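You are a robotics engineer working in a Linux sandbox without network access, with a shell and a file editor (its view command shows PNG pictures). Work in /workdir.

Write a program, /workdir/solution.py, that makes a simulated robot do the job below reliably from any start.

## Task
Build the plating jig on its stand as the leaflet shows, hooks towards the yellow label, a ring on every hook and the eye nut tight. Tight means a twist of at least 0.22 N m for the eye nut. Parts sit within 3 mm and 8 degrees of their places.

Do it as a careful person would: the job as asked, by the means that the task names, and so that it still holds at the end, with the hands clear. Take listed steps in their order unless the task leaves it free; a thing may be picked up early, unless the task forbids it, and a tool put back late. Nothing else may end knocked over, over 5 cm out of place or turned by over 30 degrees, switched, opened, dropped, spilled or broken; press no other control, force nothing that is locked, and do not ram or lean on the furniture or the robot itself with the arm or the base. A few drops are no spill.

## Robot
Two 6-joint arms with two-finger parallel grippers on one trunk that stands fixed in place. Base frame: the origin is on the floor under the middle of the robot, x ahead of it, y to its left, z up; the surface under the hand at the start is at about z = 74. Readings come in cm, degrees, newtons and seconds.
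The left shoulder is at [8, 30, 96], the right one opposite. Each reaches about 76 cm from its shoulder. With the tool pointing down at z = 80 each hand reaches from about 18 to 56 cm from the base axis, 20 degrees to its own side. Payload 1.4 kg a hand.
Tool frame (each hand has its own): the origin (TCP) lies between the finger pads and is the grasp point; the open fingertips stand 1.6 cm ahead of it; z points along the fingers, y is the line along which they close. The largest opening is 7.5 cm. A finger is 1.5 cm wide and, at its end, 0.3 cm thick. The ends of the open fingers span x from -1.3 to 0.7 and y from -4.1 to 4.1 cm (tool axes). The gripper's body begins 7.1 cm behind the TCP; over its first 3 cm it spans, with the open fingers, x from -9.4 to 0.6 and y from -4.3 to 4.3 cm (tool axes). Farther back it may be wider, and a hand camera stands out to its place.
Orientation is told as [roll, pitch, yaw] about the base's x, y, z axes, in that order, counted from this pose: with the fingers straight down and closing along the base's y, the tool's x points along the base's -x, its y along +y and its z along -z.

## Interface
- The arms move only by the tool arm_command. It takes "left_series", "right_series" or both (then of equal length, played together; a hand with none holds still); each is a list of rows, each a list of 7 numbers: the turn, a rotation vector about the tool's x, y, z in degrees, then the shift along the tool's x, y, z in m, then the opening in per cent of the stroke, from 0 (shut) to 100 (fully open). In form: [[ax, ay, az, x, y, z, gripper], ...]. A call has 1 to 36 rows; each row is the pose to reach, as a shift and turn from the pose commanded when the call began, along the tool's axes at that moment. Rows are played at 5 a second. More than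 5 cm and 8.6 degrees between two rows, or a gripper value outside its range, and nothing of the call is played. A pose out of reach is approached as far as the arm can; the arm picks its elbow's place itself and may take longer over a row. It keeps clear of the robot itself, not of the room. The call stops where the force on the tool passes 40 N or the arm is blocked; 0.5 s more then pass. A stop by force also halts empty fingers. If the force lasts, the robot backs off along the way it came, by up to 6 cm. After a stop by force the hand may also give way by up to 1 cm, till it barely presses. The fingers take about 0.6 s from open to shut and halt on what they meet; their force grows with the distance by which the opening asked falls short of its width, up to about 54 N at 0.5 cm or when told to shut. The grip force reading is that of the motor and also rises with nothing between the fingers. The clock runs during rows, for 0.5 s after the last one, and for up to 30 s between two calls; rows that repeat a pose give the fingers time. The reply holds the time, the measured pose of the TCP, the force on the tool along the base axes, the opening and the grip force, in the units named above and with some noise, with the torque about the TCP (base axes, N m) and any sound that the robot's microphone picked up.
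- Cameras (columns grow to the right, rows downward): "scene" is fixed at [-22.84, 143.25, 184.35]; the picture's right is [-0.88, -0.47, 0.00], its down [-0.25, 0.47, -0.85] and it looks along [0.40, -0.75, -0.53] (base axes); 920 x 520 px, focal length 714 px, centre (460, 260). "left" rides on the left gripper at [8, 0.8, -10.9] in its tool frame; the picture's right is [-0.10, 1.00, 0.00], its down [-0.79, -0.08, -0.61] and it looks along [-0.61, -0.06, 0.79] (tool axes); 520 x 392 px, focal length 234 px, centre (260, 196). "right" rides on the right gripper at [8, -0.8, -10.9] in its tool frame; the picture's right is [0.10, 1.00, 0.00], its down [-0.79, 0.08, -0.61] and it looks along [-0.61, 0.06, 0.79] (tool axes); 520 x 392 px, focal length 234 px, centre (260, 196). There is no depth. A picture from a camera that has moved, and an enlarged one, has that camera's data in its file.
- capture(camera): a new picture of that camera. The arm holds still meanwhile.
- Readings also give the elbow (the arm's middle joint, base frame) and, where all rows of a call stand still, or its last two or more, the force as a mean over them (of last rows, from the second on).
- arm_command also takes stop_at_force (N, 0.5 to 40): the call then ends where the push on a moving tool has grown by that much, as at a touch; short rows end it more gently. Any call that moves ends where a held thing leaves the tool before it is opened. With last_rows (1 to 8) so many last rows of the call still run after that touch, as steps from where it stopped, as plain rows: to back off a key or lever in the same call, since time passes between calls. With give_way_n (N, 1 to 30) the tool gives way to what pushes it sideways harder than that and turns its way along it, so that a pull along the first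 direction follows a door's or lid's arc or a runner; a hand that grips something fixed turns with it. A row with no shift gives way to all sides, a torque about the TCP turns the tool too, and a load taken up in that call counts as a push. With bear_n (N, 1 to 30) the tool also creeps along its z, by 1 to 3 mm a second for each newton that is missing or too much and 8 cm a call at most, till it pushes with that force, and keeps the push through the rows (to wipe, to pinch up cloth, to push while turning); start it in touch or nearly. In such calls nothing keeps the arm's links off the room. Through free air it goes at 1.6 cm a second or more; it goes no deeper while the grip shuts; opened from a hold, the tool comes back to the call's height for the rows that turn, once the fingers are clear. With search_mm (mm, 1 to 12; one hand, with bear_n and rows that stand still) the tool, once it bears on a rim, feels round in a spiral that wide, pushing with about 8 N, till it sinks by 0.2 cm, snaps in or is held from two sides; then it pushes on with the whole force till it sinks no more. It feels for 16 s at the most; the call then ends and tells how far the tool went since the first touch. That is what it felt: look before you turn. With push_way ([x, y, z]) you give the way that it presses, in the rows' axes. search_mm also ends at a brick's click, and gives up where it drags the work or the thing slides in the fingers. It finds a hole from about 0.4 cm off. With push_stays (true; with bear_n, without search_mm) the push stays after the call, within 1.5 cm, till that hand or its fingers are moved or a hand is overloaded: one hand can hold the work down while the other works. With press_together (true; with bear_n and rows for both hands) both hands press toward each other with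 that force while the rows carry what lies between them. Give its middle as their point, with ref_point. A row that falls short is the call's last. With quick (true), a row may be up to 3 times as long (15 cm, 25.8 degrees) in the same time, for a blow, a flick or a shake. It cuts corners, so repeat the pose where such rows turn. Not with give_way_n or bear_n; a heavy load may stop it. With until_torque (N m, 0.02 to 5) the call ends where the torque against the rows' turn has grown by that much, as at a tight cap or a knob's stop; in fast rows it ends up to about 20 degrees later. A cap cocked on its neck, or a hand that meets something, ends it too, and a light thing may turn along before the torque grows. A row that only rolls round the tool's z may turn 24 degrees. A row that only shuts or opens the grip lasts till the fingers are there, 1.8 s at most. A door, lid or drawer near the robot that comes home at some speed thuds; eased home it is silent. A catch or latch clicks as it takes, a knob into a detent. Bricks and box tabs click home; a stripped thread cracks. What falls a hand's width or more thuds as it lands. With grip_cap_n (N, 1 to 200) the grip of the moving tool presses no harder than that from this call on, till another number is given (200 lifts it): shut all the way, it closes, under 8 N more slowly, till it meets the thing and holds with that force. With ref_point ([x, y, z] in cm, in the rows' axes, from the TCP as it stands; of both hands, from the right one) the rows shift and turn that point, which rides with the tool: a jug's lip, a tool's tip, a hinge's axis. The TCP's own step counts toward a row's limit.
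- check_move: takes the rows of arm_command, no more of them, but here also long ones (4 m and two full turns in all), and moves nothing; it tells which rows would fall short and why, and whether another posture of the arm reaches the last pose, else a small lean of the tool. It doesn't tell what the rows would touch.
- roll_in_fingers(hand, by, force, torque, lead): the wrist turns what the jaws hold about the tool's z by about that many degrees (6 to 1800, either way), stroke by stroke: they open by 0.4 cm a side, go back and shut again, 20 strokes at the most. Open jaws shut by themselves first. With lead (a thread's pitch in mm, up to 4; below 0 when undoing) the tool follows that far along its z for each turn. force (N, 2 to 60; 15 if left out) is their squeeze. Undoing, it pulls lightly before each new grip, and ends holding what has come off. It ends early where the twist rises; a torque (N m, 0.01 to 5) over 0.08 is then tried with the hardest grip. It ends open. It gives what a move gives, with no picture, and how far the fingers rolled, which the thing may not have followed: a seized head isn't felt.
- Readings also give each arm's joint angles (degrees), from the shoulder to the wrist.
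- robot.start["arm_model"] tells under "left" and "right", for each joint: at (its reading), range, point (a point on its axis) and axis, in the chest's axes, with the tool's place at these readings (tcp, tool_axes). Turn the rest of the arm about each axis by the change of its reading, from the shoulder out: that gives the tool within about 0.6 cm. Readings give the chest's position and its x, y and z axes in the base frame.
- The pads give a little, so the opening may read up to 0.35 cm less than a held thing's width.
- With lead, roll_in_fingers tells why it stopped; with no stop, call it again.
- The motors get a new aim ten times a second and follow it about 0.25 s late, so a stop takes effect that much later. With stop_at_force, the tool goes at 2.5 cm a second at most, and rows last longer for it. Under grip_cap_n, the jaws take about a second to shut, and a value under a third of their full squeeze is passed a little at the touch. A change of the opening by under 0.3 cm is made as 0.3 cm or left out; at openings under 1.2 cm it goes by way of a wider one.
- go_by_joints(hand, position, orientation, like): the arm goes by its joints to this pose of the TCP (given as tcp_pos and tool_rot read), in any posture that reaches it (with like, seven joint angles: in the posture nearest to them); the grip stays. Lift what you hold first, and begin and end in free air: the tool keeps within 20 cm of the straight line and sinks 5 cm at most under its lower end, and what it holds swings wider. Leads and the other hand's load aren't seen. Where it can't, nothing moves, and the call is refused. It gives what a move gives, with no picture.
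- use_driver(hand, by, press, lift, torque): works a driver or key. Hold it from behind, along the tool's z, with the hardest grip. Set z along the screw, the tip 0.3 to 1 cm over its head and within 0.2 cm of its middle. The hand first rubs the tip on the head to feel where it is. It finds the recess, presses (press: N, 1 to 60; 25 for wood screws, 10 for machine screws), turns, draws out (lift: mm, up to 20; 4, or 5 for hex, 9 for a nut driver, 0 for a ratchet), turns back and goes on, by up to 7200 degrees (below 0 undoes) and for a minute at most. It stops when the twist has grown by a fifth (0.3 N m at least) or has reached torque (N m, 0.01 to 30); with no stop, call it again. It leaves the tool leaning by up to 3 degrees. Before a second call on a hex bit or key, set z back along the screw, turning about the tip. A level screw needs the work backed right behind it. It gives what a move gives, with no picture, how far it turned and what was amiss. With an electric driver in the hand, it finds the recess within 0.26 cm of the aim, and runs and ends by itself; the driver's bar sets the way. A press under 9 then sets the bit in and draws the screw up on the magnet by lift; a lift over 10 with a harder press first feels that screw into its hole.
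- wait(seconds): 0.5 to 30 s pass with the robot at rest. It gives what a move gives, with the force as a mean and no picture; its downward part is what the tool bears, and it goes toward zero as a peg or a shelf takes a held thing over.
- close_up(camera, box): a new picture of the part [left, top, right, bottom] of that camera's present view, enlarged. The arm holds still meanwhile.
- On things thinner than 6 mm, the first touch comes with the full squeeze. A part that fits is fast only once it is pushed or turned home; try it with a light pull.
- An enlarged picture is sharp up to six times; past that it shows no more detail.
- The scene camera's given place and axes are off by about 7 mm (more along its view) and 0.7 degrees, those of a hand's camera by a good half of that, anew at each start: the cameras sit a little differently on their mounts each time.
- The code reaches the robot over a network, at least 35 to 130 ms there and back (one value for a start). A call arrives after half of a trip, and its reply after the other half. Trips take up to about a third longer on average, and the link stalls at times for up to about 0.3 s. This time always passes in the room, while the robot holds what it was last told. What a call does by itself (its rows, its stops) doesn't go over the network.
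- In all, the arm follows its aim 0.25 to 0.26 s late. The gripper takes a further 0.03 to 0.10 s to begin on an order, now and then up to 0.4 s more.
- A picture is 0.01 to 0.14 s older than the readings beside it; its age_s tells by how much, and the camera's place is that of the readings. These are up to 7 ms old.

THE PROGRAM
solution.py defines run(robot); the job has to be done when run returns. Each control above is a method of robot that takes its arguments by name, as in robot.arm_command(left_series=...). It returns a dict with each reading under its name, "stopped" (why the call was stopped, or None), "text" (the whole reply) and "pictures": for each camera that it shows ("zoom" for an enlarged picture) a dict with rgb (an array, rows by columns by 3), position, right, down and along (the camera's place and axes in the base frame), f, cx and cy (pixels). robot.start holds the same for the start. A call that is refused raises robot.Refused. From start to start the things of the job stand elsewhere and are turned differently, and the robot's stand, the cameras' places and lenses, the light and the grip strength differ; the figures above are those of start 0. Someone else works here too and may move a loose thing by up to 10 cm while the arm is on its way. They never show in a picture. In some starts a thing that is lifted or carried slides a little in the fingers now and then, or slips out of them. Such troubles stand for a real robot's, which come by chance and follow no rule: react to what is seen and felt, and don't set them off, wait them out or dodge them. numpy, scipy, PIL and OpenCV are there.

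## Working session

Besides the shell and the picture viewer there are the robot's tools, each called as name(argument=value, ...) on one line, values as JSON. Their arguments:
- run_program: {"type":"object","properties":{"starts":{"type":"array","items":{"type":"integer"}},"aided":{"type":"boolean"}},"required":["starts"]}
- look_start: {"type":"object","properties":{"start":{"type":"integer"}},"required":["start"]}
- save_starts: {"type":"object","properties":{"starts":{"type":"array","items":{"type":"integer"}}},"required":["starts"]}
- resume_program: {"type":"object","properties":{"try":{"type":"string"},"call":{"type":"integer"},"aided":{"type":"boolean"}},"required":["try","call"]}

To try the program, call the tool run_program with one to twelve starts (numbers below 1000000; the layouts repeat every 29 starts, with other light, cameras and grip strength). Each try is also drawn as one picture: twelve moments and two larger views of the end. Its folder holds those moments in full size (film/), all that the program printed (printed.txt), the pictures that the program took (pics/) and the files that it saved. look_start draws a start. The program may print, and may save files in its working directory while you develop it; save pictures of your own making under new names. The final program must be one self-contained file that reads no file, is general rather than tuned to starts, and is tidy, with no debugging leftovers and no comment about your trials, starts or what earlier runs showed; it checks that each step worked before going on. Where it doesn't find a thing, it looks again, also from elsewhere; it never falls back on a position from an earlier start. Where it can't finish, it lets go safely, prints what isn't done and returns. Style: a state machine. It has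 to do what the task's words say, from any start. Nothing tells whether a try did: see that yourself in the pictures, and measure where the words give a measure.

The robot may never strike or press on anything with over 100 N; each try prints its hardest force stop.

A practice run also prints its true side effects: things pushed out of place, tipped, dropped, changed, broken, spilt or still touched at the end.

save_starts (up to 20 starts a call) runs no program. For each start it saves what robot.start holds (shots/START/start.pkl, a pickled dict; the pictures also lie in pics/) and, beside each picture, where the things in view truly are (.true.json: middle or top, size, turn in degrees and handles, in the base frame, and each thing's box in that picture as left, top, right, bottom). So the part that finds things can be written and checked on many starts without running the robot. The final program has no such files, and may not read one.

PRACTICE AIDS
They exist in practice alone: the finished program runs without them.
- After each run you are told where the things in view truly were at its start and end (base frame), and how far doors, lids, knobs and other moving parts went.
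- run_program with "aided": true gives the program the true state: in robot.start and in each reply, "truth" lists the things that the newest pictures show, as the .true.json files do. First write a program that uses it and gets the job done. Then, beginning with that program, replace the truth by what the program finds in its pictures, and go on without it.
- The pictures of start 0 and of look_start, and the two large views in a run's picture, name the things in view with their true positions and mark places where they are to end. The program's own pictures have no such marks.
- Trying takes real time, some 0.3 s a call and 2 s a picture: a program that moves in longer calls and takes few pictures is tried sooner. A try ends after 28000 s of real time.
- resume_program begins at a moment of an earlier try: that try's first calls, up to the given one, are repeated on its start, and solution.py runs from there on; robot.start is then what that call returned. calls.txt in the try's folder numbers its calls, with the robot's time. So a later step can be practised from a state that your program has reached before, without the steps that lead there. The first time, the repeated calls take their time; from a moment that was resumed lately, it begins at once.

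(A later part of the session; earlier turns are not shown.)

```bash
cd /workdir; sed -n 1,270p src/e_bench.py
```

```text
# ---------------------------------------------------------------- finding things

ON_TABLE = spread(0.7, 0.7, 0, 0, 0, 8.0)
LEVEL = spread(0, 0, 0.04, 0.15, 0.15, 0)
ANYWHERE = spread(4.0, 4.0, 0, 0, 0, 5.0)
FIXED = spread(0.4, 0.4, 0.05, 0.1, 0.1, 0.7)
IN_SLOT = spread(0.15, 0.08, 0.04, 2.0, 5.0, 0.7)
GUESSED = {"rack": spread(0.4, 0.4, 0, 0, 0, 2.5), "leaflet": spread(1.5, 3.0, 0.5, 0.5, 2.0, 5.0),
           "nut": spread(0.7, 0.7, 0, 0, 0, 24.0)}
WANTED = {"stand": 1, "leaflet": 1, "tube": 3, "bar": 3, "nut": 1, "washer": 1, "rack": 1}
LEAST_LIKENESS = {"rack": 0.15, "leaflet": 0.4, **dict.fromkeys(RING_KINDS, 0.5)}
FACING_ROBOT = ("stand", "leaflet", "rack")
PROPPED_UP = spread(0.3, 0.3, 0.4, 8.0, 8.0, 0)
TIP_ALLOWANCE = 0.5
PARKED = np.array([-30.0, -45, 120, 72, 90, 0])


def resting(kind, fallen=False):
    """Poses in which a kind of thing rests on a level at z = 0."""
    flat = [shift(z=0.21) @ turn("y", 90)]
    upright = {"tube": [shift(z=TUBE_LENGTH / 2)], "washer": [shift(z=WASHER_HEIGHT / 2)]}
    toppled = {"tube": [shift(z=1.4) @ turn("x", 90)], "nut": [shift(z=1.2) @ turn("y", 101)],
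               "bar": [shift(z=HUB_HEIGHT) @ turn("x", 180), shift(z=1.4) @ turn("y", 90)]}
    poses = flat if kind in RING_KINDS else upright.get(kind, [np.eye(4)])
    return poses + toppled.get(kind, []) if fallen else poses


def hook_evidence(view, T):
    """How clearly bare metal shows where the hooks of a bar at T would be, and not beside them."""
    points = np.array([[(x, place + aside, z) for place in HOOK_PLACES for x, z in HOOK_PROFILE[1:4]]
                       for aside in (0, -1.0, 1.0)])
    metal = lookup(view.paint_map("steel", 1), view.project(carry(T, points)))
    return np.mean(metal[0] - metal[1:].mean(0))


def unexplained(view, pixels, known):
    """Those of the pixels that look at the table's level, with no known thing in the way."""
    ground = view.on_level(pixels, TABLE)
    pixels = pixels[(ground[:, 0] > 15) & (np.linalg.norm(ground - view.eye, axis=1) < 150)]
    for shape, T in known:
        pixels = pixels[np.isinf(first_hits(view, pixels, shape, T)).all(1)]
    return pixels


class Template:
    """Points on a resting thing that show its paints, and points beside it that should not."""

    steps = (1.0, 0.6, 0.4, 0.25, 0.15, 0)

    def __init__(self, kind, rest):
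        self.kind, self.rest = kind, rest
        parts = [(SHAPES[ring], T) for ring, T in RING_SLOTS[::-1]] if kind == "rack" else [(SHAPES[kind], rest)]
        inner, paints = [], []
        for shape, T in parts:
            for points, paint in shape.pieces:
                count = 1 if paint == "mirror" else int(6 + np.ptp(points, axis=0).max())
                mix = RANDOM.dirichlet(np.full(len(points), 0.12 if count > 1 else 50), count)
                inner += list(carry(T, 0.9 * mix @ points + 0.1 * points.mean(0)))
                paints += ["steel" if paint == "mirror" else paint] * count
            if shape.wire:
                line = carry(T, shape.wire[0][::3])
                line = line[line[:, 2] > 2.6] if kind == "rack" else line
                inner, paints = inner + list(line), paints + [shape.wire[2]] * len(line)
        self.inner, self.paints = np.array(inner), np.array(paints)
        self.source = np.repeat(np.arange(len(inner)), 12)
        room = 0.4 + parts[0][0].slim
        outer = self.inner[self.source] + RANDOM.normal(size=(len(self.source), 3)) * room * [1.5, 1.5, 0.5]
        distance = np.min([shape.distance(carry(inverse(T), outer)) for shape, T in parts], 0)
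        beside = RANDOM.permutation(np.flatnonzero((distance > 0.7 * room) & (outer[:, 2] > 0)))[:len(inner) + 20]
        self.outer, self.source = outer[beside], self.source[beside]

    def likeness(self, view, places):
        """How well the picture matches at each place: x, y and yaw on the table."""
        T = shift(places[:, 0], places[:, 1], TABLE) @ turn("z", places[:, 2])
        inner, outer = view.project(carry(T, self.inner)), view.project(carry(T, self.outer))
        score = np.zeros(len(places))
        for paint in set(self.paints):
            image, own = view.paint_map(paint, 1), self.paints == paint
            weight = 0.25 if paint == "steel" and self.kind == "bar" else 1.0
            seen = (lookup(image, inner[:, own]) * view.inside(inner[:, own], 0)).mean(1)
            score += weight * (seen - lookup(image, outer[:, own[self.source]]).mean(1))
        if self.kind in FACING_ROBOT:
            return score / len(set(self.paints))
        return score * (0.4 + 0.6 * ramp(lookup(view.paint_map("table", 8), outer).mean(1), 0.1, 0.4))

    def seeds(self, view, known):
        """Places that would explain pixels of the first paint."""
        paint = self.paints[0]
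        shown = view.paint_map(paint, 1) > 0.5
        if self.kind not in FACING_ROBOT:
            shown &= view.paint_map(paint, 16) < 0.7
        pixels = unexplained(view, RANDOM.permutation(np.argwhere(shown))[:6000, ::-1] + 0.5, known)
        if len(pixels) < 5:
            return np.zeros((0, 3))
        _, cell, crowd = np.unique(pixels // 12, axis=0, return_inverse=True, return_counts=True)
        chance = (0.1 + lookup(view.paint_map("table", 16), pixels[None])[0]) / crowd[cell.ravel()] ** 0.7
        pixels = RANDOM.choice(pixels, 2500, p=chance / chance.sum())
        anchors = RANDOM.choice(self.inner[self.paints == paint], len(pixels))
        widest = {"stand": 12, "rack": 12, "leaflet": 35}.get(self.kind, 180)
        yaws = RANDOM.uniform(-widest, widest, len(pixels))
        middles = view.on_level(pixels, TABLE + anchors[:, 2:]) - carry(turn("z", yaws), anchors[:, None])[:, 0]
        return np.c_[middles[:, :2], yaws]

    def guesses(self, view, known):
        """Likely poses, best first, where no known thing shows."""
        places, sway = self.seeds(view, known), 40 / SHAPES[self.kind].radius
        for size in self.steps if len(places) else ():
            score = self.likeness(view, places) - (places[:, 0] < 15) - (places[:, 0] > 95)
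            places, score, best = places[np.argsort(-score)], np.sort(score)[::-1], []
            while len(places) and len(best) < 8 and score[0] > 0.15:
                best.append(places[0])
                far = np.linalg.norm(places[:, :2] - places[0, :2], axis=1) > 2.0
                places, score = places[far], score[far]
            if not best:
                return []
            places = np.repeat(best, 80, 0) + RANDOM.normal(size=(80 * len(best), 3)) * size * [1, 1, sway]
            if self.kind == "bar":
                places[::3, 2] += 180
            places = np.vstack([best, places])
            if size == 0:
                good = self.likeness(view, np.array(best)) > LEAST_LIKENESS.get(self.kind, 0.28)
                return [shift(x, y, TABLE) @ turn("z", yaw) @ self.rest for x, y, yaw in np.array(best)[good]]
        return []


class RingTemplate(Template):
    """A lying ring mirrors its surroundings; it is told by the sharp edges on both sides of its wire."""

    steps = (0.2, 0.12, 0.06, 0)

    def __init__(self, kind, rest):
        self.kind, self.rest, self.line = kind, rest, carry(rest, SHAPES[kind].wire[0][::3])

    def seeds(self, view, known):
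        pixels = unexplained(view, block(*(np.arange(12.0, size - 12, 4) for size in view.size), (0,))[:, :2], known)
        middles = view.on_level(pixels, TABLE)[:, :2]
        yaws = range(0, 120, 12) if self.kind == "triangle ring" else [0]
        places = [np.c_[middles, np.full(len(middles), yaw)] for yaw in yaws if len(middles)]
        return np.vstack([np.zeros((0, 3))] + [each[np.argsort(-self.likeness(view, each))[:200]] for each in places])

    def likeness(self, view, places):
        points = carry(shift(places[:, 0], places[:, 1], TABLE) @ turn("z", places[:, 2]), self.line)
        pixels, depth = view.project(points), np.maximum(view.local(points)[..., 2:], 2)
        normals = unit(np.roll(pixels, 1, 1) - np.roll(pixels, -1, 1))[..., ::-1] * [-1, 1]
        half = normals * SHAPES[self.kind].wire[1] * view.focal / depth
        return np.mean([view.inside(rim) / (1 + (view.edge_distance(rim, normals) / 2) ** 2)
                        for rim in (pixels + half, pixels - half)], (0, 2))


class LeafletTemplate(Template):
    """The leaflet is told by its foot: paper above, table before it, and no paper beside it."""

    def __init__(self, kind, rest):
        self.kind, self.rest, lean = kind, rest, turn("y", 30)
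        self.inner = carry(lean, block((0,), np.linspace(-19.5, 19.5, 27), (0.6, 2.0)))
        self.paints = np.full(len(self.inner), "paper")
        self.face = carry(lean, block((0,), (-20, -10, 0, 10, 20), np.linspace(3, 29, 8)))
        self.beside = carry(lean, block((0,), (-23, 23), np.linspace(1, 12, 6)))
        self.before = block((-1.5,), np.linspace(-19.5, 19.5, 27), (0,))

    def likeness(self, view, places):
        T = shift(places[:, 0], places[:, 1], TABLE) @ turn("z", places[:, 2])

        def shown(points, paint):
            pixels = view.project(carry(T, points))
            return lookup(view.paint_map(paint, 4), pixels) * view.inside(pixels, 0)

        foot = shown(self.inner, "paper").reshape(len(T), -1, 2).mean(2) * shown(self.before, "table")
        return foot.mean(1) + 0.4 * (shown(self.face, "paper").mean(1) - shown(self.beside, "paper").mean(1))


@lru_cache(maxsize=None)
def templates(kind, fallen):
    style = RingTemplate if kind in RING_KINDS else LeafletTemplate if kind == "leaflet" else Template
    return [style(kind, rest) for rest in resting(kind, fallen)]


class Bench:
    """The two hands, the things on the table, and looking and moving among them.

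    While a ring changes hands, giver holds the true shapes of the giving arm, so that the other can come close.
    While later steps are weighed, foreseen holds the room that the finished jig will take.
    """

    def __init__(self, robot):
        self.belief, self.things, self.giver, self.edges = Belief(), [], [], None
        self.surveyed, self.foreseen = False, []
        self.hands = [Hand(robot, self.belief, side) for side in SIDES]
        self.chest = shift(*robot.start["chest position"]) @ shift(6)
        self.hands[0].partner, self.hands[1].partner = self.hands[::-1]
        for hand in self.hands:
            view = View(hand.first_picture, hand.camera, hand.cast)
            self.learn_cast(hand, view)
            self.fit_fingers(hand, view)

    def all_of(self, kind):
        return [thing for thing in self.things if thing.kind == kind and not thing.lost]

    def solids(self, *left_out):
        return [(thing.shape, thing.world()) for thing in self.things if not thing.lost and thing not in left_out]

    def hiders(self, *left_out):
        return self.solids(*left_out) + [part for hand in self.hands for part in hand.parts()]

    def known(self, fallen):
        """Shapes that explain what a picture shows; a fallen part may lie on the rack or on the stand's plate."""
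        stands, racks = (self.all_of(kind) * fallen for kind in ("stand", "rack"))
        return self.hiders(*stands, *racks) + [(POST, stand.world()) for stand in stands]

    # ------------------------------------------------------------ looking

    def learn_cast(self, hand, view):
        seen, cast = colour_cast(view)
        if seen > hand.wood_seen:
            hand.wood_seen, hand.cast, view.cast, view.maps = seen, cast, cast, {}

    def fit_fingers(self, hand, view):
        shape, T = hand.parts()[0]
        fit = Fit(view, shape, T, self.solids(), self.belief.relative(hand.tool, hand.camera, T[:3, 3])[1])
        if fit.quality > 0.7 and fit.surprise < 25:
            self.belief.absorb(hand.tool, hand.camera, fit)

    def trial(self, view, thing):
        view.refresh()
        T = thing.world()
        return Fit(view, thing.shape, T, self.hiders(thing), self.belief.relative(thing, view.frame, T[:3, 3])[1])

    def fit(self, view, thing, least=0.5, fewest=14):
        """Fits a thing in a picture, with more and more of its slack if need be, and takes the best fit in.

        Returns whether that fit was good, or None if too little of the thing shows.
        """
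        saved, tries = self.belief.covariance, []
        for share in (0, 1) if thing.guessed else (0, 1, 2.5):
            self.belief.covariance = saved.copy()
            thing.stir(share)
            for hand in self.hands:
                self.belief.loosen(hand.tool, hand.wobble() * 3 * share ** 2 * (view.frame is hand.camera))
            fit = self.trial(view, thing)
            merit = (fit.quality - 0.04 * share) * (fit.count >= fewest + 18 * share and fit.surprise < 20)
            tries.append((merit, fit, self.belief.covariance))
            if merit > 0.74 or fit.count < fewest / 2:
                break
        merit, fit, self.belief.covariance = max(tries, key=lambda each: each[0])
        thing.last_fit = fit
        if merit < max(least, 0.58 * (thing.kind in RING_KINDS)):
            self.belief.covariance = saved
            return False if fit.count >= fewest else None
        if thing.guessed:
            self.belief.loosen(thing, in_own_axes(ANYWHERE, pose(thing.T[:3, :3], (0, 0, 0))))
            thing.guessed = False
        self.belief.absorb(thing, view.frame, fit)
        return True

    def zoom_box(self, hand, points, margin):
        """The part of a hand's picture that holds the points with a margin in cm; None if that is all of it."""
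        view = View(hand.first_picture, hand.camera, hand.cast)
        pixels = view.project(points)
        pad = margin * view.focal / np.maximum(view.local(points)[:, 2:], 5)
        low, high = np.clip((pixels - pad).min(0), 0, view.size), np.clip((pixels + pad).max(0), 0, view.size)
        size = view.size * max(((high - low) / view.size).max(), 1 / 5)
        corner = np.clip((low + high - size) / 2, 0, view.size - size)
        return None if size[0] > 0.85 * view.size[0] else np.r_[corner, corner + size].round().astype(int).tolist()

    def look(self, hand, things, points=None, margin=1.2):
        """One enlarged picture of the things (or of these points), and for each whether it was there."""
        if points is None:
            points = np.vstack([thing.corners() for thing in things])
```

```bash
cd /workdir; sed -n 271,502p src/e_bench.py
```

```text
        view = hand.picture(self.zoom_box(hand, points, margin))
        return [self.fit(view, thing) for thing in things]

    def look_at(self, hand, thing):
        """Looks at a thing together with what it rests on; says whether it was there."""
        if isinstance(thing.parent, Thing):
            return self.look(hand, [thing.parent, thing], thing.corners(), 2.5)[1]
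        return self.look(hand, [thing])[0]

    def missing(self):
        counts = dict(WANTED, **{kind: 4 for kind in RING_KINDS if self.all_of("rack")})
        return [kind for kind, count in counts.items() if len(self.all_of(kind)) < count]

    def scan(self, hand, points, fallen):
        """A wide picture refits what is known and is searched for what is missing; rings need a closer one."""
        wide = hand.picture()
        self.learn_cast(hand, wide)
        for thing in self.all_of("stand") + self.all_of("bar") + self.all_of("tube"):
            thing.stir(0.15)
            self.fit(wide, thing, 0.7, 40)
        for kind in self.missing():
            view = hand.picture(self.zoom_box(hand, points, 9.0)) if kind in RING_KINDS else wide
            for template in templates(kind, fallen):
                view.refresh()
                guesses = template.guesses(view, self.known(fallen)) if kind in self.missing() else []
                for seen in [inverse(view.camera) @ T for T in guesses[:5]]:
                    if kind in self.missing():
                        self.try_guess(hand, view, template, hand.camera.world() @ seen, fallen)

    def try_guess(self, hand, view, template, T, fallen):
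        """Accepts a guessed thing if its outline fits, also in an enlarged picture, and if it has room."""
        view.refresh()
        kind, rest = template.kind, template.rest
        ground = T @ inverse(rest)
        levels = TABLE + np.array([0, RACK_FLOOR, PLATE_TOP, RACK_TOP] if fallen else [0])
        places = [shift(*view.on_level(view.project(ground[:3, 3]), level)) @ turn("z", azimuth_of(ground[:, 0])) @ rest
                  for level in levels]
        T = next((place for place in places if not self.crowded(kind, place)), None)
        if T is None:
            return
        propped = T is not places[0]
        doubt, slack = (in_own_axes(each + propped * PROPPED_UP, rest)
                        for each in (LEVEL + GUESSED.get(kind, ON_TABLE), ON_TABLE))
        saved, known = self.belief.snapshot(), list(self.things)
        twins = [thing for thing in self.all_of(kind) if thing.parent is None and apart(thing.world(), T)[0] < 4]
        thing = twins[0] if twins else Thing(self.belief, kind, None, T, doubt)
        thing.put(None, T, doubt, FIXED if kind in FACING_ROBOT else slack)
        thing.guessed, thing.propped = True, propped
        self.things += [] if twins else [thing]
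        found = self.confirm_rack(hand, thing) if kind == "rack" else self.confirm(hand, view, thing)
        if not found or (not propped and self.crowded(kind, thing.world(), thing)):
            self.things = known
            self.belief.restore(saved)

    def crowded(self, kind, T, *left_out):
        """Whether a thing at T would stand in another."""
        balls = np.array([[0, 0, 0.3, 0.8]]) if kind in FACING_ROBOT else load_balls(kind)
        return any((shape.distance(carry(inverse(place) @ T, balls[:, :3])) - balls[:, 3]).min() < -0.3
                   for shape, place in self.solids(*left_out))

    def confirm(self, hand, view, thing):
        view.refresh()
        T = thing.world()
        if thing.kind in FACING_ROBOT:
            return self.fit(view, thing, 0.65, 60)
        shown, whole = (len(outline(view, thing.shape, T, others, 2.0)[0]) for others in (self.hiders(thing), []))
        if shown < 0.7 * whole or view.inside(view.project(carry(T, thing.shape.corners)), 0).mean() < 0.8:
            return False
        if whole > 100 and self.trial(view, thing).quality < 0.45:
            return False
        view = hand.picture(self.zoom_box(hand, carry(T, thing.shape.corners), 1.2))
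        if thing.kind == "bar":
            seen = self.trial(view, thing).pose
            lead = hook_evidence(view, seen) - hook_evidence(view, seen @ turn("z", 180))
            if abs(lead) < 0.15:
                return False
            thing.T = T @ turn("z", 180 * (lead < 0))
        return self.fit(view, thing, 0.62)

    def confirm_rack(self, hand, rack):
        """The rack's slots look alike, so it is also fitted whole slots away from the guess."""
        view = hand.picture(self.zoom_box(hand, rack.corners(), 3.0))
        self.things += [Thing(self.belief, kind, rack, slot, IN_SLOT) for kind, slot in RING_SLOTS]
        options = []
        for T in rack.T @ shift(np.array([0, -1, 1]) * SLOT_PITCH):
            rack.T = T
            options.append((self.trial(view, rack).quality, T))
        rack.T = max(options, key=lambda option: option[0])[1]
        return view.inside(view.project(rack.corners())).mean() > 0.7 and self.fit(view, rack, 0.72, 300)

    # ------------------------------------------------------------ keeping clear

    def clearance(self, hand, joints, opening=None, left_out=(), loaded=False, alone=False):
        """Least room, up to 3 cm, round arm and hand (and load, if asked) at each set of joint angles."""
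        frames = hand.frames(np.atleast_2d(joints))
        balls = hand_balls(hand.sign)
        if loaded and hand.load is not None:
            carried = load_balls(hand.load.kind)
            balls = np.vstack([balls, np.c_[carry(hand.load.T, carried[:, :3]), carried[:, 3:]]])
        opening = np.reshape(max(hand.width, hand.opening) if opening is None else opening, (-1, 1, 1))
        centres = carry(frames[-1], balls[:, :3]) + opening / 2 * balls[:, 5:] * frames[-1][:, None, :3, 1]
        centres = np.concatenate([centres] + [carry(frames[k], part[:, :3]) for k, part in ARM_BALLS.items()], 1)
        sizes = np.vstack([balls[:, 3:5]] + [part[:, 3:5] for part in ARM_BALLS.values()]).sum(1)
        radii = np.broadcast_to(sizes, centres.shape[:2])
        room = np.minimum(centres[..., 2] - TABLE - radii + TIP_ALLOWANCE * (sizes < 0.25), 3.0)
        low, high = centres.min((0, 1)) - 9, centres.max((0, 1)) + 9
        still = self.solids(hand.load, *left_out) + [(CHEST, self.chest)] + self.unknown_space() + self.foreseen
        for (shape, T), reach in [(each, radii) for each in still] + [(each, radii + 0.6) for each in self.giver]:
            corners = carry(T, shape.corners)
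            if np.all(corners.max(0) > low) and np.all(corners.min(0) < high):
                local = carry(inverse(T), centres)
                near = (np.abs(local - shape.middle) - shape.corners[-1] + shape.middle).max(-1) < reach + room
                if near.any():
                    room[near] = np.minimum(room[near], shape.distance(local[near]) - reach[near])
        if not (alone or self.giver):
            theirs = hand.partner.bulk()
            gaps = (cdist(centres.reshape(-1, 3), theirs[:, :3]) - theirs[:, 3]).min(1)
            room = np.minimum(room, gaps.reshape(room.shape) - radii)
        return room.min(1)

    def unknown_space(self):
        """Room that may hold tall things which have not been found yet."""
        depth = 41 if not self.all_of("stand") else 58 if not self.all_of("leaflet") else None
        fog = [] if depth is None else [(FOG, shift(depth, 0, TABLE))]
        return [] if self.surveyed else fog + [(MIST, shift(z=TABLE))]

    def route(self, hand, goal, margin=1.5):
        """Waypoints in joint angles to the goal: the shortest free way on a random map."""
        def room(joints):
            return self.clearance(hand, joints, loaded=True)

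        ends = np.array([hand.joints, goal])
        at_ends = room(ends)

        def free(a, b):
            way = np.linspace(a, b, int(np.abs(b - a) @ [1, 1, 0.8, 0.5, 0.4, 0.25] / 1.2) + 2)
            needed = np.minimum((at_ends - 0.15 + 0.08 * cdist(way, ends)).min(1), margin)
            return np.all(room(way) >= needed)

        if free(*ends):
            return ends[1:]
        for width in (12, 20, 35, 50):
            nodes = ends[0] + RANDOM.uniform(-0.1, 1.1, (120, 1)).clip(0, 1) * (ends[1] - ends[0])
            nodes += width * (RANDOM.normal(size=(120, 6)) * RANDOM.uniform(0.4, 1.2, (120, 1)) - [0, 0.5, 0, 0, 0, 0])
            reachable = hand.solve(hand.frames(nodes)[-1])[1] > 3
            nodes = np.vstack([ends, nodes[reachable & (np.abs(nodes[:, 0]) < 100) & (nodes[:, 2] > 25)]])
            nodes = nodes[(room(nodes) > margin + 0.5) | (np.arange(len(nodes)) < 2)]
            lengths = cdist(*[nodes * [1, 1, 0.8, 0.6, 0.6, 0.4]] * 2) + 10
            lengths[0, 1] = lengths[1, 0] = 0
            checked = set()
            for _ in range(80):
                total, before = shortest_path(lengths, indices=1, return_predecessors=True)
                if np.isinf(total[0]):
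                    break
                way = [0]
                while way[-1] != 1:
                    way.append(before[way[-1]])
                for a, b in zip(way, way[1:]):
                    if (a, b) not in checked and not free(nodes[a], nodes[b]):
                        lengths[a, b] = lengths[b, a] = 0
                        break
                    checked.add((a, b))
                else:
                    return nodes[way[1:]]
        return None

    def make_room(self, hand, poses):
        """Parks the other hand if it is in the way at any of these tool poses."""
        joints = hand.solve(np.asarray(poses))[0]
        if np.any(self.clearance(hand, joints, loaded=True) < self.clearance(hand, joints, loaded=True, alone=True)):
            self.park(hand.partner)

    def travel(self, hand, T, insist=True):
        """Takes a hand to T through free air; if it insists, the other hand gives way."""
        goal, spare = hand.solve(T)
        if spare < 0:
            raise Trouble("a pose is out of reach")
        path = self.route(hand, goal)
        if path is None and insist and not self.giver:
            self.park(hand.partner)
            path = self.route(hand, goal)
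        if path is None:
            raise Trouble("there is no free way")
        for way in (path, path[-1:]):
            if not hand.follow(way, 1.0 if hand.load is None else 0.8):
                raise Trouble(f"the arm did not get there: {hand.reply['stopped'] or 'out of its reach'}")
            distance, angle = apart(hand.pose(), hand.frames(goal)[-1])
            hand.adrift |= distance > 0.6 or angle > 1.8
            if not hand.adrift:
                break

    def park(self, hand):
        if np.abs(PARKED - hand.joints).max() > 5:
            self.travel(hand, hand.frames(PARKED)[-1], insist=False)

    def go_and_see(self, hand, points, distances, elevations, azimuths=None, left_out=(), alone=False):
        """Takes a camera to the nearest free place from which the points show; says whether there is one."""
        count, target = 400, points.mean(0)
        if azimuths is None:
            azimuths = azimuth_of(target - hand.origin[:3, 3]) + np.array([-50, 50])
        limits = np.array([azimuths, elevations, distances], float)
        azimuth, elevation, distance = RANDOM.uniform(*limits.T, (count, 3)).T
        eyes = target - (turn("z", azimuth) @ turn("y", elevation))[:, :3, 0] * distance[:, None]
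        poses = shift(*eyes.T) @ pointing(azimuth, 68 - elevation) @ shift(*-hand.camera.T[:3, 3])
        blockers = self.solids(*left_out) + ([] if alone else hand.partner.parts())

        def shows(eye, shapes):
            depths = [shape.depths(carry(inverse(T), eye), (points - eye) @ T[:3, :3]).min(1) for shape, T in shapes]
            return np.mean(np.min(depths + [np.ones(len(points))], 0) > 0.97) > 0.7

        view = View(hand.first_picture, hand.camera, hand.cast)
        sight = target - view.eye
        now = azimuth_of(sight), -math.degrees(math.asin(unit(sight)[2])), np.linalg.norm(sight)
        if (np.all(np.abs(now - limits.mean(1)) < np.ptp(limits, axis=1) / 2 + 3) and view.local(target)[2] > 0
                and view.inside(view.project(points), 30).all() and shows(view.eye, blockers + hand.parts())):
            return True
        joints, spare = hand.solve(poses)
        usable = np.flatnonzero(spare > 5)
        usable = usable[np.argsort(np.abs(joints[usable] - hand.joints).max(1))][:100]
        for k in usable[self.clearance(hand, joints[usable], alone=alone) > 2.5] if len(usable) else []:
            if shows(eyes[k], blockers):
                try:
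                    if alone:
                        self.make_room(hand, [poses[k]])
                    self.travel(hand, poses[k], insist=alone)
                except Slip:
                    raise
                except Trouble as trouble:
                    print(f"going to look: {trouble}")
                    return False
                return True
        return False
```

```bash
cd /workdir; sed -n 1,250p src/c_vision.py
```

```text
# ---------------------------------------------------------------- pictures

WOOD = np.array([0.21, 0.33, 5.05])
SHARP, DIRECTIONS = ("steel", "brass", "mirror", "wood"), 16
PAINTS = {
    "green": lambda red, warm, light: ramp(-red, 0.05, 0.35),
    "yellow": lambda red, warm, light: ramp(warm - 1.5 * red, 0.25, 0.6) * ramp(red, -0.1, 0),
    "copper": lambda red, warm, light: ramp(red, 0.29, 0.43) * ramp(warm - 1.5 * red, 0.35, 0.15),
    "grey": lambda red, warm, light: ramp(warm, 0.25, 0.1) * ramp(red, -0.25, -0.12),
    "finger": lambda red, warm, light: ramp(warm, 0.3, 0.15) * ramp(light, 4.9, 4.4),
    "paper": lambda red, warm, light: ramp(warm, 0.22, 0.12) * ramp(red, -0.12, -0.05) * ramp(light, 4.9, 5.15),
    "steel": lambda red, warm, light: ramp(warm + red, 0.6, 0.3) * ramp(red, -0.25, -0.12),
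    "brass": lambda red, warm, light: ramp(warm, 0.55, 0.85),
    "table": lambda red, warm, light: ramp(abs(red - 0.22), 0.16, 0.1) * ramp(abs(warm - 0.38), 0.24, 0.16),
}


class View:
    """One picture, with the frame of its camera and the camera's colour cast."""

    def __init__(self, picture, frame, cast):
        self.rgb, self.frame, self.cast = picture["rgb"].astype(np.float32), frame, cast
        self.focal, self.centre = picture["f"], np.array([picture["cx"], picture["cy"]])
        self.size = np.array(self.rgb.shape[1::-1])
        self.maps = {}
        self.refresh()

    def refresh(self):
        self.camera = self.frame.world()
        self.eye = self.camera[:3, 3]

    def local(self, points):
        return (points - self.eye) @ self.camera[:3, :3]

    def project(self, points):
        local = self.local(points)
        return self.centre + self.focal * local[..., :2] / np.maximum(local[..., 2:], 0.5)

    def rays(self, pixels):
        flat = (pixels - self.centre) / self.focal
        return np.concatenate([flat, np.ones(flat.shape[:-1] + (1,))], -1) @ self.camera[:3, :3].T

    def on_level(self, pixels, z):
        rays = self.rays(pixels)
        return self.eye + rays * (z - self.eye[2]) / np.minimum(rays[..., 2:], -1e-3)

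    def inside(self, pixels, border=4):
        return np.all((pixels > border) & (pixels < self.size - border), -1)

    def colour(self, rgb):
        """Redness, warmth and lightness, with the camera's cast taken out."""
        r, g, b = np.moveaxis(np.log(rgb + 6), -1, 0)
        return r - g - self.cast[0], g - b - self.cast[1], (r + g + b) / 3 - self.cast[2]

    def paint_map(self, paint, blur=0):
        if (paint, blur) not in self.maps:
            if blur:
                self.maps[paint, blur] = cv2.GaussianBlur(self.paint_map(paint), (0, 0), blur / 2)
            else:
                self.maps[paint, blur] = PAINTS[paint](*self.colour(self.rgb)).astype(np.float32)
        return self.maps[paint, blur]

    def edge_maps(self):
        """Sharp edges of any colour: their strength, their direction, and the distance to them by direction."""
        if "edges" not in self.maps:
            down, right = np.gradient(cv2.GaussianBlur(np.sqrt(self.rgb + 6), (0, 0), 0.8), axis=(0, 1))
            slope = np.sqrt((down ** 2 + right ** 2).sum(2))
            angle = np.arctan2(2 * (down * right).sum(2), (right ** 2 - down ** 2).sum(2)) / 2
            grid, across = np.dstack(np.indices(slope.shape)[::-1]) + 0.5, np.dstack([np.cos(angle), np.sin(angle)])
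            beside = [[lookup(slope, grid + k * way * across) for way in (1, -1)] for k in (1, 3)]
            strength = (slope - np.mean(beside[1], 0)) / (0.025 + 0.6 * np.percentile(slope, 30))
            crest = (slope >= np.max(beside[0], 0)) & (strength > 1) & (slope > 1.3 * np.min(beside[1], 0))
            labels = cv2.connectedComponents(np.uint8(crest))[1]
            crest &= np.bincount(labels.ravel(), np.minimum(strength, 5).ravel())[labels] > 30
            distances = [cv2.distanceTransform(np.uint8(~(crest & (np.cos(2 * (angle - way)) > 0.84))), cv2.DIST_L2, 3)
                         for way in np.arange(DIRECTIONS) * math.pi / DIRECTIONS]
            self.maps["edges"] = strength, angle, np.array(distances)
        return self.maps["edges"]

    def edge_distance(self, pixels, normals):
        """Distance in pixels to the nearest sharp edge that has about this normal."""
        way = np.round(np.arctan2(normals[..., 1], normals[..., 0]) * DIRECTIONS / math.pi).astype(int) % DIRECTIONS
        column, row = np.moveaxis(np.clip(pixels, 0, self.size - 1).astype(int), -1, 0)
        return self.edge_maps()[2][way, row, column]

    def slopes(self, points, normals, origin):
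        """How the points move along their normals in the picture, per step of their thing about the origin."""
        local = self.local(points)
        gradient = np.c_[normals, -(normals * local[:, :2]).sum(1) / local[:, 2]] * self.focal / local[:, 2:]
        gradient = gradient @ self.camera[:3, :3].T
        return np.c_[gradient, np.cross(points - origin, gradient)]


def lookup(image, pixels):
    pixels = (pixels - 0.5).astype(np.float32)
    return cv2.remap(image, pixels[..., 0], pixels[..., 1], cv2.INTER_LINEAR, borderMode=cv2.BORDER_REPLICATE)


def colour_cast(view):
    """How many samples of the table's wood show, and the camera's cast that they give."""
    pixels = view.project(block(np.arange(28, 62.0), np.arange(-25, 60.0), (TABLE,)))
    pixels = pixels[view.inside(pixels)]
    if len(pixels) < 300:
        return 0, view.cast
    red, warm, light = view.colour(lookup(view.rgb, pixels[None])[0])
    wood = (red > 0.08) & (red < 0.5) & (warm > 0.15) & (warm < 0.7) & (light > 4.2)
    if wood.sum() < 200:
        return 0, view.cast
    return wood.sum(), np.median([red[wood], warm[wood], light[wood]], 1) - WOOD + view.cast


def first_hits(view, pixels, shape, T):
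    """Depth at which each pixel's ray meets each part of a shape."""
    rays, to_middle = view.rays(pixels), carry(T, shape.middle) - view.eye
    near = np.linalg.norm(np.cross(unit(rays), to_middle), axis=1) < shape.radius
    depths = np.full((len(pixels), len(shape.paints)), np.inf)
    if near.any():
        depths[near] = shape.depths((view.eye - T[:3, 3]) @ T[:3, :3], rays[near] @ T[:3, :3])
    return depths


def outline(view, shape, T, others, gap=6.0):
    """Points of a shape's outline that should show in the picture, their picture normals and their paints."""
    ends, outward, owner = shape.rim((view.eye - T[:3, 3]) @ T[:3, :3])
    ends, outward = carry(T, ends), outward @ T[:3, :3].T
    pixels = view.project(ends)
    lengths = np.linalg.norm(np.diff(np.clip(pixels, -view.size, 2 * view.size), axis=1)[:, 0], axis=1)
    enlarged = view.focal > 20 * view.local(ends[:, 0])[:, 2]
    lengths *= np.isin(shape.paints[owner], [*PAINTS, "wood"]) | (shape.paints[owner] == "mirror") & enlarged
    counts = np.diff(np.r_[0, np.round(np.cumsum(np.minimum(lengths / gap, 120)))]).astype(int)
    which = np.repeat(np.arange(len(counts)), counts)
    share = (np.arange(len(which)) - (np.cumsum(counts) - counts)[which] + 0.5) / counts[which]
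    along = ends[which, 1] - ends[which, 0]
    points = ends[which, 0] + along * share[:, None]
    shown = view.inside(view.project(points)) & (view.local(points)[:, 2] > 2)
    which, along, points = which[shown], along[shown], points[shown]
    pixels, depth, owner = view.project(points), view.local(points)[:, 2:], owner[which]
    normals = unit(view.project(points + along * 1e-3) - pixels)[:, ::-1] * [-1, 1]
    normals *= np.sign(((view.project(points + 1e-3 * outward[which]) - pixels) * normals).sum(1))[:, None]
    paints, count = shape.paints[owner], len(points)
    probes = np.vstack([pixels - 1.5 * normals, pixels + 3.0 * normals])
    clear = np.ones(count, bool)
    for index, (other, place) in enumerate([(shape, T)] + others):
        hits = first_hits(view, probes, other, place)
        if index == 0:
            hits[np.arange(count), owner] = np.inf
            hits[count + np.flatnonzero(owner < len(shape.pieces)), owner[owner < len(shape.pieces)]] = np.inf
        alike = np.isfinite(hits[count:]) & (paints[:, None] == other.paints) & (other.paints != "wood")
        clear &= ~((np.minimum(hits[:count], hits[count:]) < depth - 0.1) | alike).any(1)
    return points[clear], normals[clear], paints[clear]


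def find_edges(view, pixels, normals, paints, reach):
    """Where along each normal its paint ends, and how clearly."""
    offsets = np.arange(-reach - 4, reach + 5.0)
    line = pixels[:, None] + offsets[:, None] * normals[:, None]
    tangents = normals[:, None, ::-1] * [-1, 1]
    rgb = sum(lookup(view.rgb, line + k * tangents) for k in (-1, 0, 1)) / 3
    colour, painted = view.colour(rgb), np.zeros(rgb.shape[:2])
    for paint in set(paints):
        painted[paints == paint] = PAINTS[paint](*colour)[paints == paint]

    def mean_at(values, *places):
        return sum(values[:, k:k + 2 * reach + 1] for k in places) / len(places)

    jump = np.linalg.norm(mean_at(rgb, 3) - mean_at(rgb, 5), axis=2)
    score = (mean_at(painted, 1, 2, 3) - mean_at(painted, 5, 6, 7)) * (0.6 + 0.4 * ramp(jump, 0, 60))
    places, rows = np.arange(-reach, reach + 1), np.arange(len(pixels))
    best = np.argmax(score * (1 - 0.4 * (places / (reach + 1)) ** 2), 1)
    near = rgb[rows[:, None], best[:, None] + np.arange(9)]
    change = np.maximum((-np.diff(near, axis=1) * (near[:, :2] - near[:, 7:]).mean(1)[:, None]).sum(2), 0)
    change[:, [0, -1]] = 0
    change = np.maximum(change - 0.3 * change.max(1, keepdims=True), 0)
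    return places[best] + change @ (np.arange(8) - 3.5) / (change.sum(1) + 1e-9), score[rows, best]


def find_sharp_edges(view, pixels, normals, reach):
    """Where along each normal a sharp edge crosses it, and how clearly; for metal, which mirrors any colour."""
    strength, angle, _ = view.edge_maps()
    offsets, rows = np.arange(-reach - 1, reach + 2.0), np.arange(len(pixels))
    line, tangents = pixels[:, None] + offsets[:, None] * normals[:, None], normals[:, None, ::-1] * [-1, 1]
    facing = np.arctan2(normals[:, 1:], normals[:, :1])
    profile = sum(lookup(strength, line + k * tangents) for k in (-1.5, 0, 1.5)) / 3
    square = lookup(np.cos(2 * angle), line) * np.cos(2 * facing) + lookup(np.sin(2 * angle), line) * np.sin(2 * facing)
    before, here, after = profile[:, :-2], profile[:, 1:-1], profile[:, 2:]
    score = ramp(here, 0.3, 3.0) * ramp(square[:, 1:-1], 0.5, 0.8) * (here >= np.maximum(before, after))
    best = np.argmax(score * (1 - 0.6 * (offsets[1:-1] / (reach + 1)) ** 2), 1)
    peak = (after - before) / np.maximum(2 * (2 * here - before - after), 1e-6)
    return offsets[best + 1] + np.clip(peak[rows, best], -0.5, 0.5), score[rows, best]


def stepped(T, step, origin):
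    """T after a step in world axes about the origin."""
    R = rotation(step[3:])
    return pose(R, origin - R @ origin + step[:3]) @ T


def paint_rater(view, points, normals, paints, origin):
    """Rates steps of an outline by the paint inside it against the paint outside, or by sharp edges along it."""
    def rate(steps, scale):
        pixels = view.project(points + steps[:, None, :3] + np.cross(steps[:, None, 3:], points - origin))
        score = np.zeros(len(steps))
        for paint in set(paints):
            k = paints == paint
            if paint in SHARP:
                score += (1 / (1 + (view.edge_distance(pixels[:, k], normals[k]) / min(scale, 5)) ** 2)).sum(1)
            else:
                image = view.paint_map(paint, 2 ** int(math.log2(scale)))
                inner, outer = (lookup(image, pixels[:, k] + sign * scale * normals[k]) for sign in (-1, 1))
                score += (inner - outer).sum(1)
        return score / len(points)
    return rate


def wire_rater(view, shape, T, others):
    """Rates steps of a shiny wire by the sharp edges along both its sides, and a little by its paint."""
    line, thickness, paint = shape.wire
    line = line @ T[:3, :3].T
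    grid = block(*(np.arange(3.0, size, 6) for size in view.size), (0,))[:, :2]
    near = np.linalg.norm(np.cross(unit(view.rays(grid)), T[:3, 3] - view.eye), axis=1) < shape.radius
    nearest = np.full(len(grid), 1e3)
    for other, place in others:
        nearest[near] = np.minimum(nearest[near], first_hits(view, grid[near], other, place).min(1))
    nearest = cv2.erode(nearest.reshape(-1, len(set(grid[:, 1]))).T.astype(np.float32), np.ones((2, 2)))

    def rate(steps, scale):
        points = line @ np.swapaxes(Rotation.from_rotvec(steps[:, 3:]).as_matrix(), 1, 2) + steps[:, None, :3] + T[:3, 3]
        pixels, depth = view.project(points), view.local(points)[..., 2]
        along = np.roll(pixels, 1, 1) - np.roll(pixels, -1, 1)
        normals, half = unit(along)[..., ::-1] * [-1, 1], (thickness * view.focal / np.maximum(depth, 2))[..., None]
        weights, image, score = np.sqrt(np.linalg.norm(along, axis=2)), view.paint_map(paint, 2), 0
        for side in (normals, -normals):
            rim = pixels + half * side
            fits = 1 / (1 + (view.edge_distance(rim, normals) / scale) ** 2)
            fits += 0.3 * (lookup(image, pixels + 0.5 * half * side) - lookup(image, rim + (1.5 + scale) * side))
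            shown = view.inside(rim) & (lookup(nearest, rim / 6) > depth - 0.3)
            score += (np.where(shown, fits, 0.55) * weights).sum(1) / weights.sum(1)
        return score
    return rate


def coarse_step(view, shape, T, others, prior):
    """Random search, within the prior, for the step that lays the outline on its borders in the picture."""
    origin = T[:3, 3]
    points, normals, paints = outline(view, shape, T, others)
    picked = RANDOM.permutation(len(points))[:130]
    if len(picked) < 8:
        return np.zeros(6)
```

```bash
cd /workdir; cat dev/hooks.py dev/x6.py; cat /tmp/pr.py; cat dev/ed.py
```

```text
# ================= practice hooks =================
import pickle, time, os, sys, traceback, types
np.set_printoptions(precision=2, suppress=True, linewidth=200)
class OutOfTime(BaseException): pass
import signal
def _alarm(*a): raise OutOfTime()
try: signal.signal(signal.SIGVTALRM,_alarm);signal.setitimer(signal.ITIMER_VIRTUAL,900)
except Exception: pass
class Dev: limit=1500; n=0; calls=0; t=0; pend=None; verbose=True; log=None; stop=None
def six(T): return step_of(T)*[1,1,1,57.296,57.296,57.296]
def say(*a):
    if Dev.log is None: Dev.log=open('log.txt','w')
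    print(f'[{Dev.t:.0f}s c{Dev.calls}]',*a,flush=True,file=Dev.log)
_print=print
def print(*a,**k):
    if 'file' not in k: say('!!',*a);_print(f'[{Dev.t:.0f}s]',*a,flush=True)
    else: _print(*a,**k)
class Spy:
    def __init__(s,robot): s.r=robot;s.start=robot.start;s.Refused=robot.Refused
    def __getstate__(s): return {}
    def __getattr__(s,name):
        if name.startswith('__') or name=='r': raise AttributeError(name)
        f=getattr(s.r,name)
        def call(**kw):
            if Dev.t>Dev.limit or Dev.calls>Dev.limit*1.2 or time.process_time()>900: raise OutOfTime()
            r=f(**kw);Dev.calls+=1;Dev.t=r.get('time',Dev.t)
            if r.get('stopped'): say('STOPPED',r['stopped'])
            for line in r.get('text','').split('\n'):
                if any(w in line.lower() for w in('sound','heard','microphone','out of reach')): say('  >>',line)
            return r
        return call
def flush_picture():
    if Dev.pend is None: return
    view,name,marks=Dev.pend;Dev.pend=None
    im=np.ascontiguousarray(view.rgb[:,:,::-1].astype(np.uint8))
    for px,col in marks:
        for p in px: cv2.rectangle(im,(int(p[0]),int(p[1])),(int(p[0]),int(p[1])+1),col,-1)
    cv2.imwrite(name,np.ascontiguousarray(im[::-1,::-1]),[1,88])
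_picture=Hand.picture
def picture(self,box=None):
    flush_picture();v=_picture(self,box);Dev.n+=1;v.n=Dev.n;v.side=self.side;v.call=Dev.calls;Dev.pend=(v,f'o{Dev.n:03d}.jpg',[]);return v
Hand.picture=picture
_fit=Bench.fit
def fit(self,view,thing,*a,**k):
    if self.surveyed and getattr(Dev,'keep',0):
        view.refresh();T=thing.world()
        pickle.dump(dict(call=view.call,n=view.n,kind=thing.kind,camera=view.camera,cast=view.cast,T=T,prior=self.belief.relative(thing,view.frame,T[:3,3])[1],slack=thing.slack,
            things=[(t.kind,t.world()) for t in self.things if t is not thing and not t.lost],hands=[(h.width,h.frames(h.joints)) for h in self.hands],held=any(h.load is thing for h in self.hands)),open('fits.pkl','ab'))
    r=_fit(self,view,thing,*a,**k);f=thing.last_fit
    if r is not None:
        if Dev.pend and Dev.pend[0] is view:
            view.refresh();Dev.pend[2].append((view.project(outline(view,thing.shape,thing.world(),self.hiders(thing),7)[0]),(255,0,255) if r else (0,0,255)))
    if Dev.verbose and (self.surveyed or (thing.kind not in RING_KINDS and r is not None)): say(f'  p{view.n} {view.side[0]} f{view.focal:.0f} {thing.kind} {"ok" if r else "NO"} q{f.quality:.2f} n{f.count} s{f.surprise:.0f}',f.step*[1,1,1,57.3,57.3,57.3])
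    return r
Bench.fit=fit
_steer=Hand.steer
def steer(self,goals,free=True,**o):
    before=self.joints.copy();r=_steer(self,goals,free,**o);T=self.frames(goals[-1])[-1]
    pickle.dump(dict(side=self.side,call=Dev.calls,state=getattr(Dev,'state',''),ran=r,free=free,goals=np.array(goals),before=before,aim=self.aim.copy(),reading=self.reading.copy(),joints=self.joints.copy(),heading=self.heading.copy(),lag=self.lag.copy(),
        load=self.load and (self.load.kind,self.load.T),ft=self.reply[self.side+'_ft_force']+self.reply[self.side+'_wrist_torque']),open('moves.pkl','ab'))
    say(f'  mv {self.side[0]} {len(goals)} at',self.pose()[:3,3],'miss',self.miss(T),f'{apart(self.pose(),T)[1]:.1f} F',self.reply[self.side+'_ft_force'],'w',self.width,self.reply[self.side+'_grasp_force']);return r
Hand.steer=steer
_grip=Hand.grip
def grip(self,*a,**k):
    r=_grip(self,*a,**k);say('  grip',a,r,self.reply[self.side+'_grasp_force']);return r
Hand.grip=grip
def report(bench):
    for t in bench.things:
        if t.kind not in RING_KINDS: say(t.kind,six(t.world()),'LOST'*t.lost)
    for h in bench.hands: say(h.side,h.linkage.offsets,six(h.base.T),'lag',h.lag.T.ravel(),'cast',h.cast)
def checkpoint(b,name):
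    m=types.ModuleType(__name__);m.__dict__.update(globals());old=sys.modules.get(__name__);sys.modules[__name__]=m
    for h in b.bench.hands: h.reply={k:v for k,v in h.reply.items() if k!='pictures'}
    pickle.dump((b,Dev.calls,Dev.n),open(name,'wb'))
    if old is not None: sys.modules[__name__]=old
class Unp(pickle.Unpickler):
    def find_class(s,mod,name): return globals()[name] if name in globals() and not mod.startswith(('numpy','scipy','builtins','collections')) else super().find_class(mod,name)
def restore(name,robot):
    b,Dev.calls,Dev.n=Unp(open(name,'rb')).load()
    for h in b.bench.hands: h.robot=robot
    for t in b.bench.things: t.shape=SHAPES[t.kind]
    return b
def traced(name):
    f=getattr(Builder,name)
    def g(self):
        say(f'== {name}',f'cpu {time.process_time():.0f}');Dev.state=name
        if name in('choose',):
            checkpoint(self,f'ck{Dev.calls:04d}.pkl')
            if not getattr(Dev,'rep',0): Dev.rep=1;report(self.bench)
            if getattr(Dev,'only',None): self.berths=[b for k,b in enumerate(self.berths) if k in Dev.only];Dev.only=None
            if Dev.stop and Dev.stop(self): return None
        try: r=f(self)
        except Trouble: raise
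        except Exception: print('BUG',traceback.format_exc());raise
        if r is not None and r.__name__=='reach':
            p=self.plan;say('  plan',p.hand.side,p.thing.kind,p.thing.world()[:3,3],'z',(p.thing.world()@p.grasp)[:3,2],'cost %.2f'%p.hold.cost,'w',p.hold.width,'to',(p.berth.base()@p.berth.rest)[:3,3])
        return r
    g.__name__=name;setattr(Builder,name,g)
for _n in 'survey search choose give_up reach grasp lift pull offer part_hands bring thread slide hang straighten seat set_down put_aside release check check_ring face_nut wind tighten inspect recover finish'.split():
    if hasattr(Builder,_n): traced(_n)
def go(robot,ck=None,state='survey'):
    try:
        robot=Spy(robot);b=Builder(robot) if ck is None else restore(ck,robot)
        if state!='survey': b.survey=getattr(b,state)
        b.run()
        report(b.bench)
    except OutOfTime: _print('OUT OF TIME')
    finally: flush_picture()
def run(robot):
    Dev.keep=1;Dev.limit=2000
    go(robot)
import sys,glob,os,pickle,re
src=''.join(open(f).read() for f in sorted(glob.glob('/workdir/src/*.py')))
exec(compile(src,'s','exec'));np.set_printoptions(precision=1,suppress=True,linewidth=200)
out=pickle.load(open('/workdir/runs/023_start0/probe.pkl','rb'))
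O=shift(6,30,96);B=hand_balls(1.0)
def balls(q):
    fr=[O@l for l in links(1,q)];op=4.5
    c=carry(fr[-1],B[:,:3])+op/2*B[:,5:]*fr[-1][:3,1]
    c=np.vstack([c]+[carry(fr[k],p[:,:3]) for k,p in ARM_BALLS.items()]);r=np.r_[B[:,3]+B[:,4],np.concatenate([p[:,3]+p[:,4] for p in ARM_BALLS.values()])]
    return c,r
names=['f']*(len(B)-25)+['body']*20+['drum','wrist','stalk','stalk','cam']+['up']*3+['fore']*5+['w3']
data=[];why=Counter()
for q,t in out:
    m=re.search(r'row (\d+): ([^;]*);',t)
    if m: why[m[2]]+=1
    k=int(m[1])-1 if m else None
    if m and 'body' in m[2] and k>0: data.append((q[k-1],q[k]))
    elif not m: data.append((q[-1],None))
print(why)
if __name__=='__main__':
  rows=[]
  for ok,bad in data:
    if bad is None: continue
    c,r=balls(bad);d=CHEST.distance(c-[6,0,96])-r;k=d.argmin()
    rows.append((round(d[k],1),names[k],c[k],bad))
  for r in sorted(rows,key=lambda r:-r[0])[:70]: print(*r)
  print(np.percentile([r[0] for r in rows],[0,10,25,50,75,90,100]))
def sub(f,a,b,n=1):
    f='/workdir/src/'+f+'.py' if '/' not in f else f
    s=open(f).read()
    assert s.count(a)>=1,(f,a)
    assert n==0 or s.count(a)==n,(f,a,s.count(a))
    open(f,'w').write(s.replace(a,b))
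```

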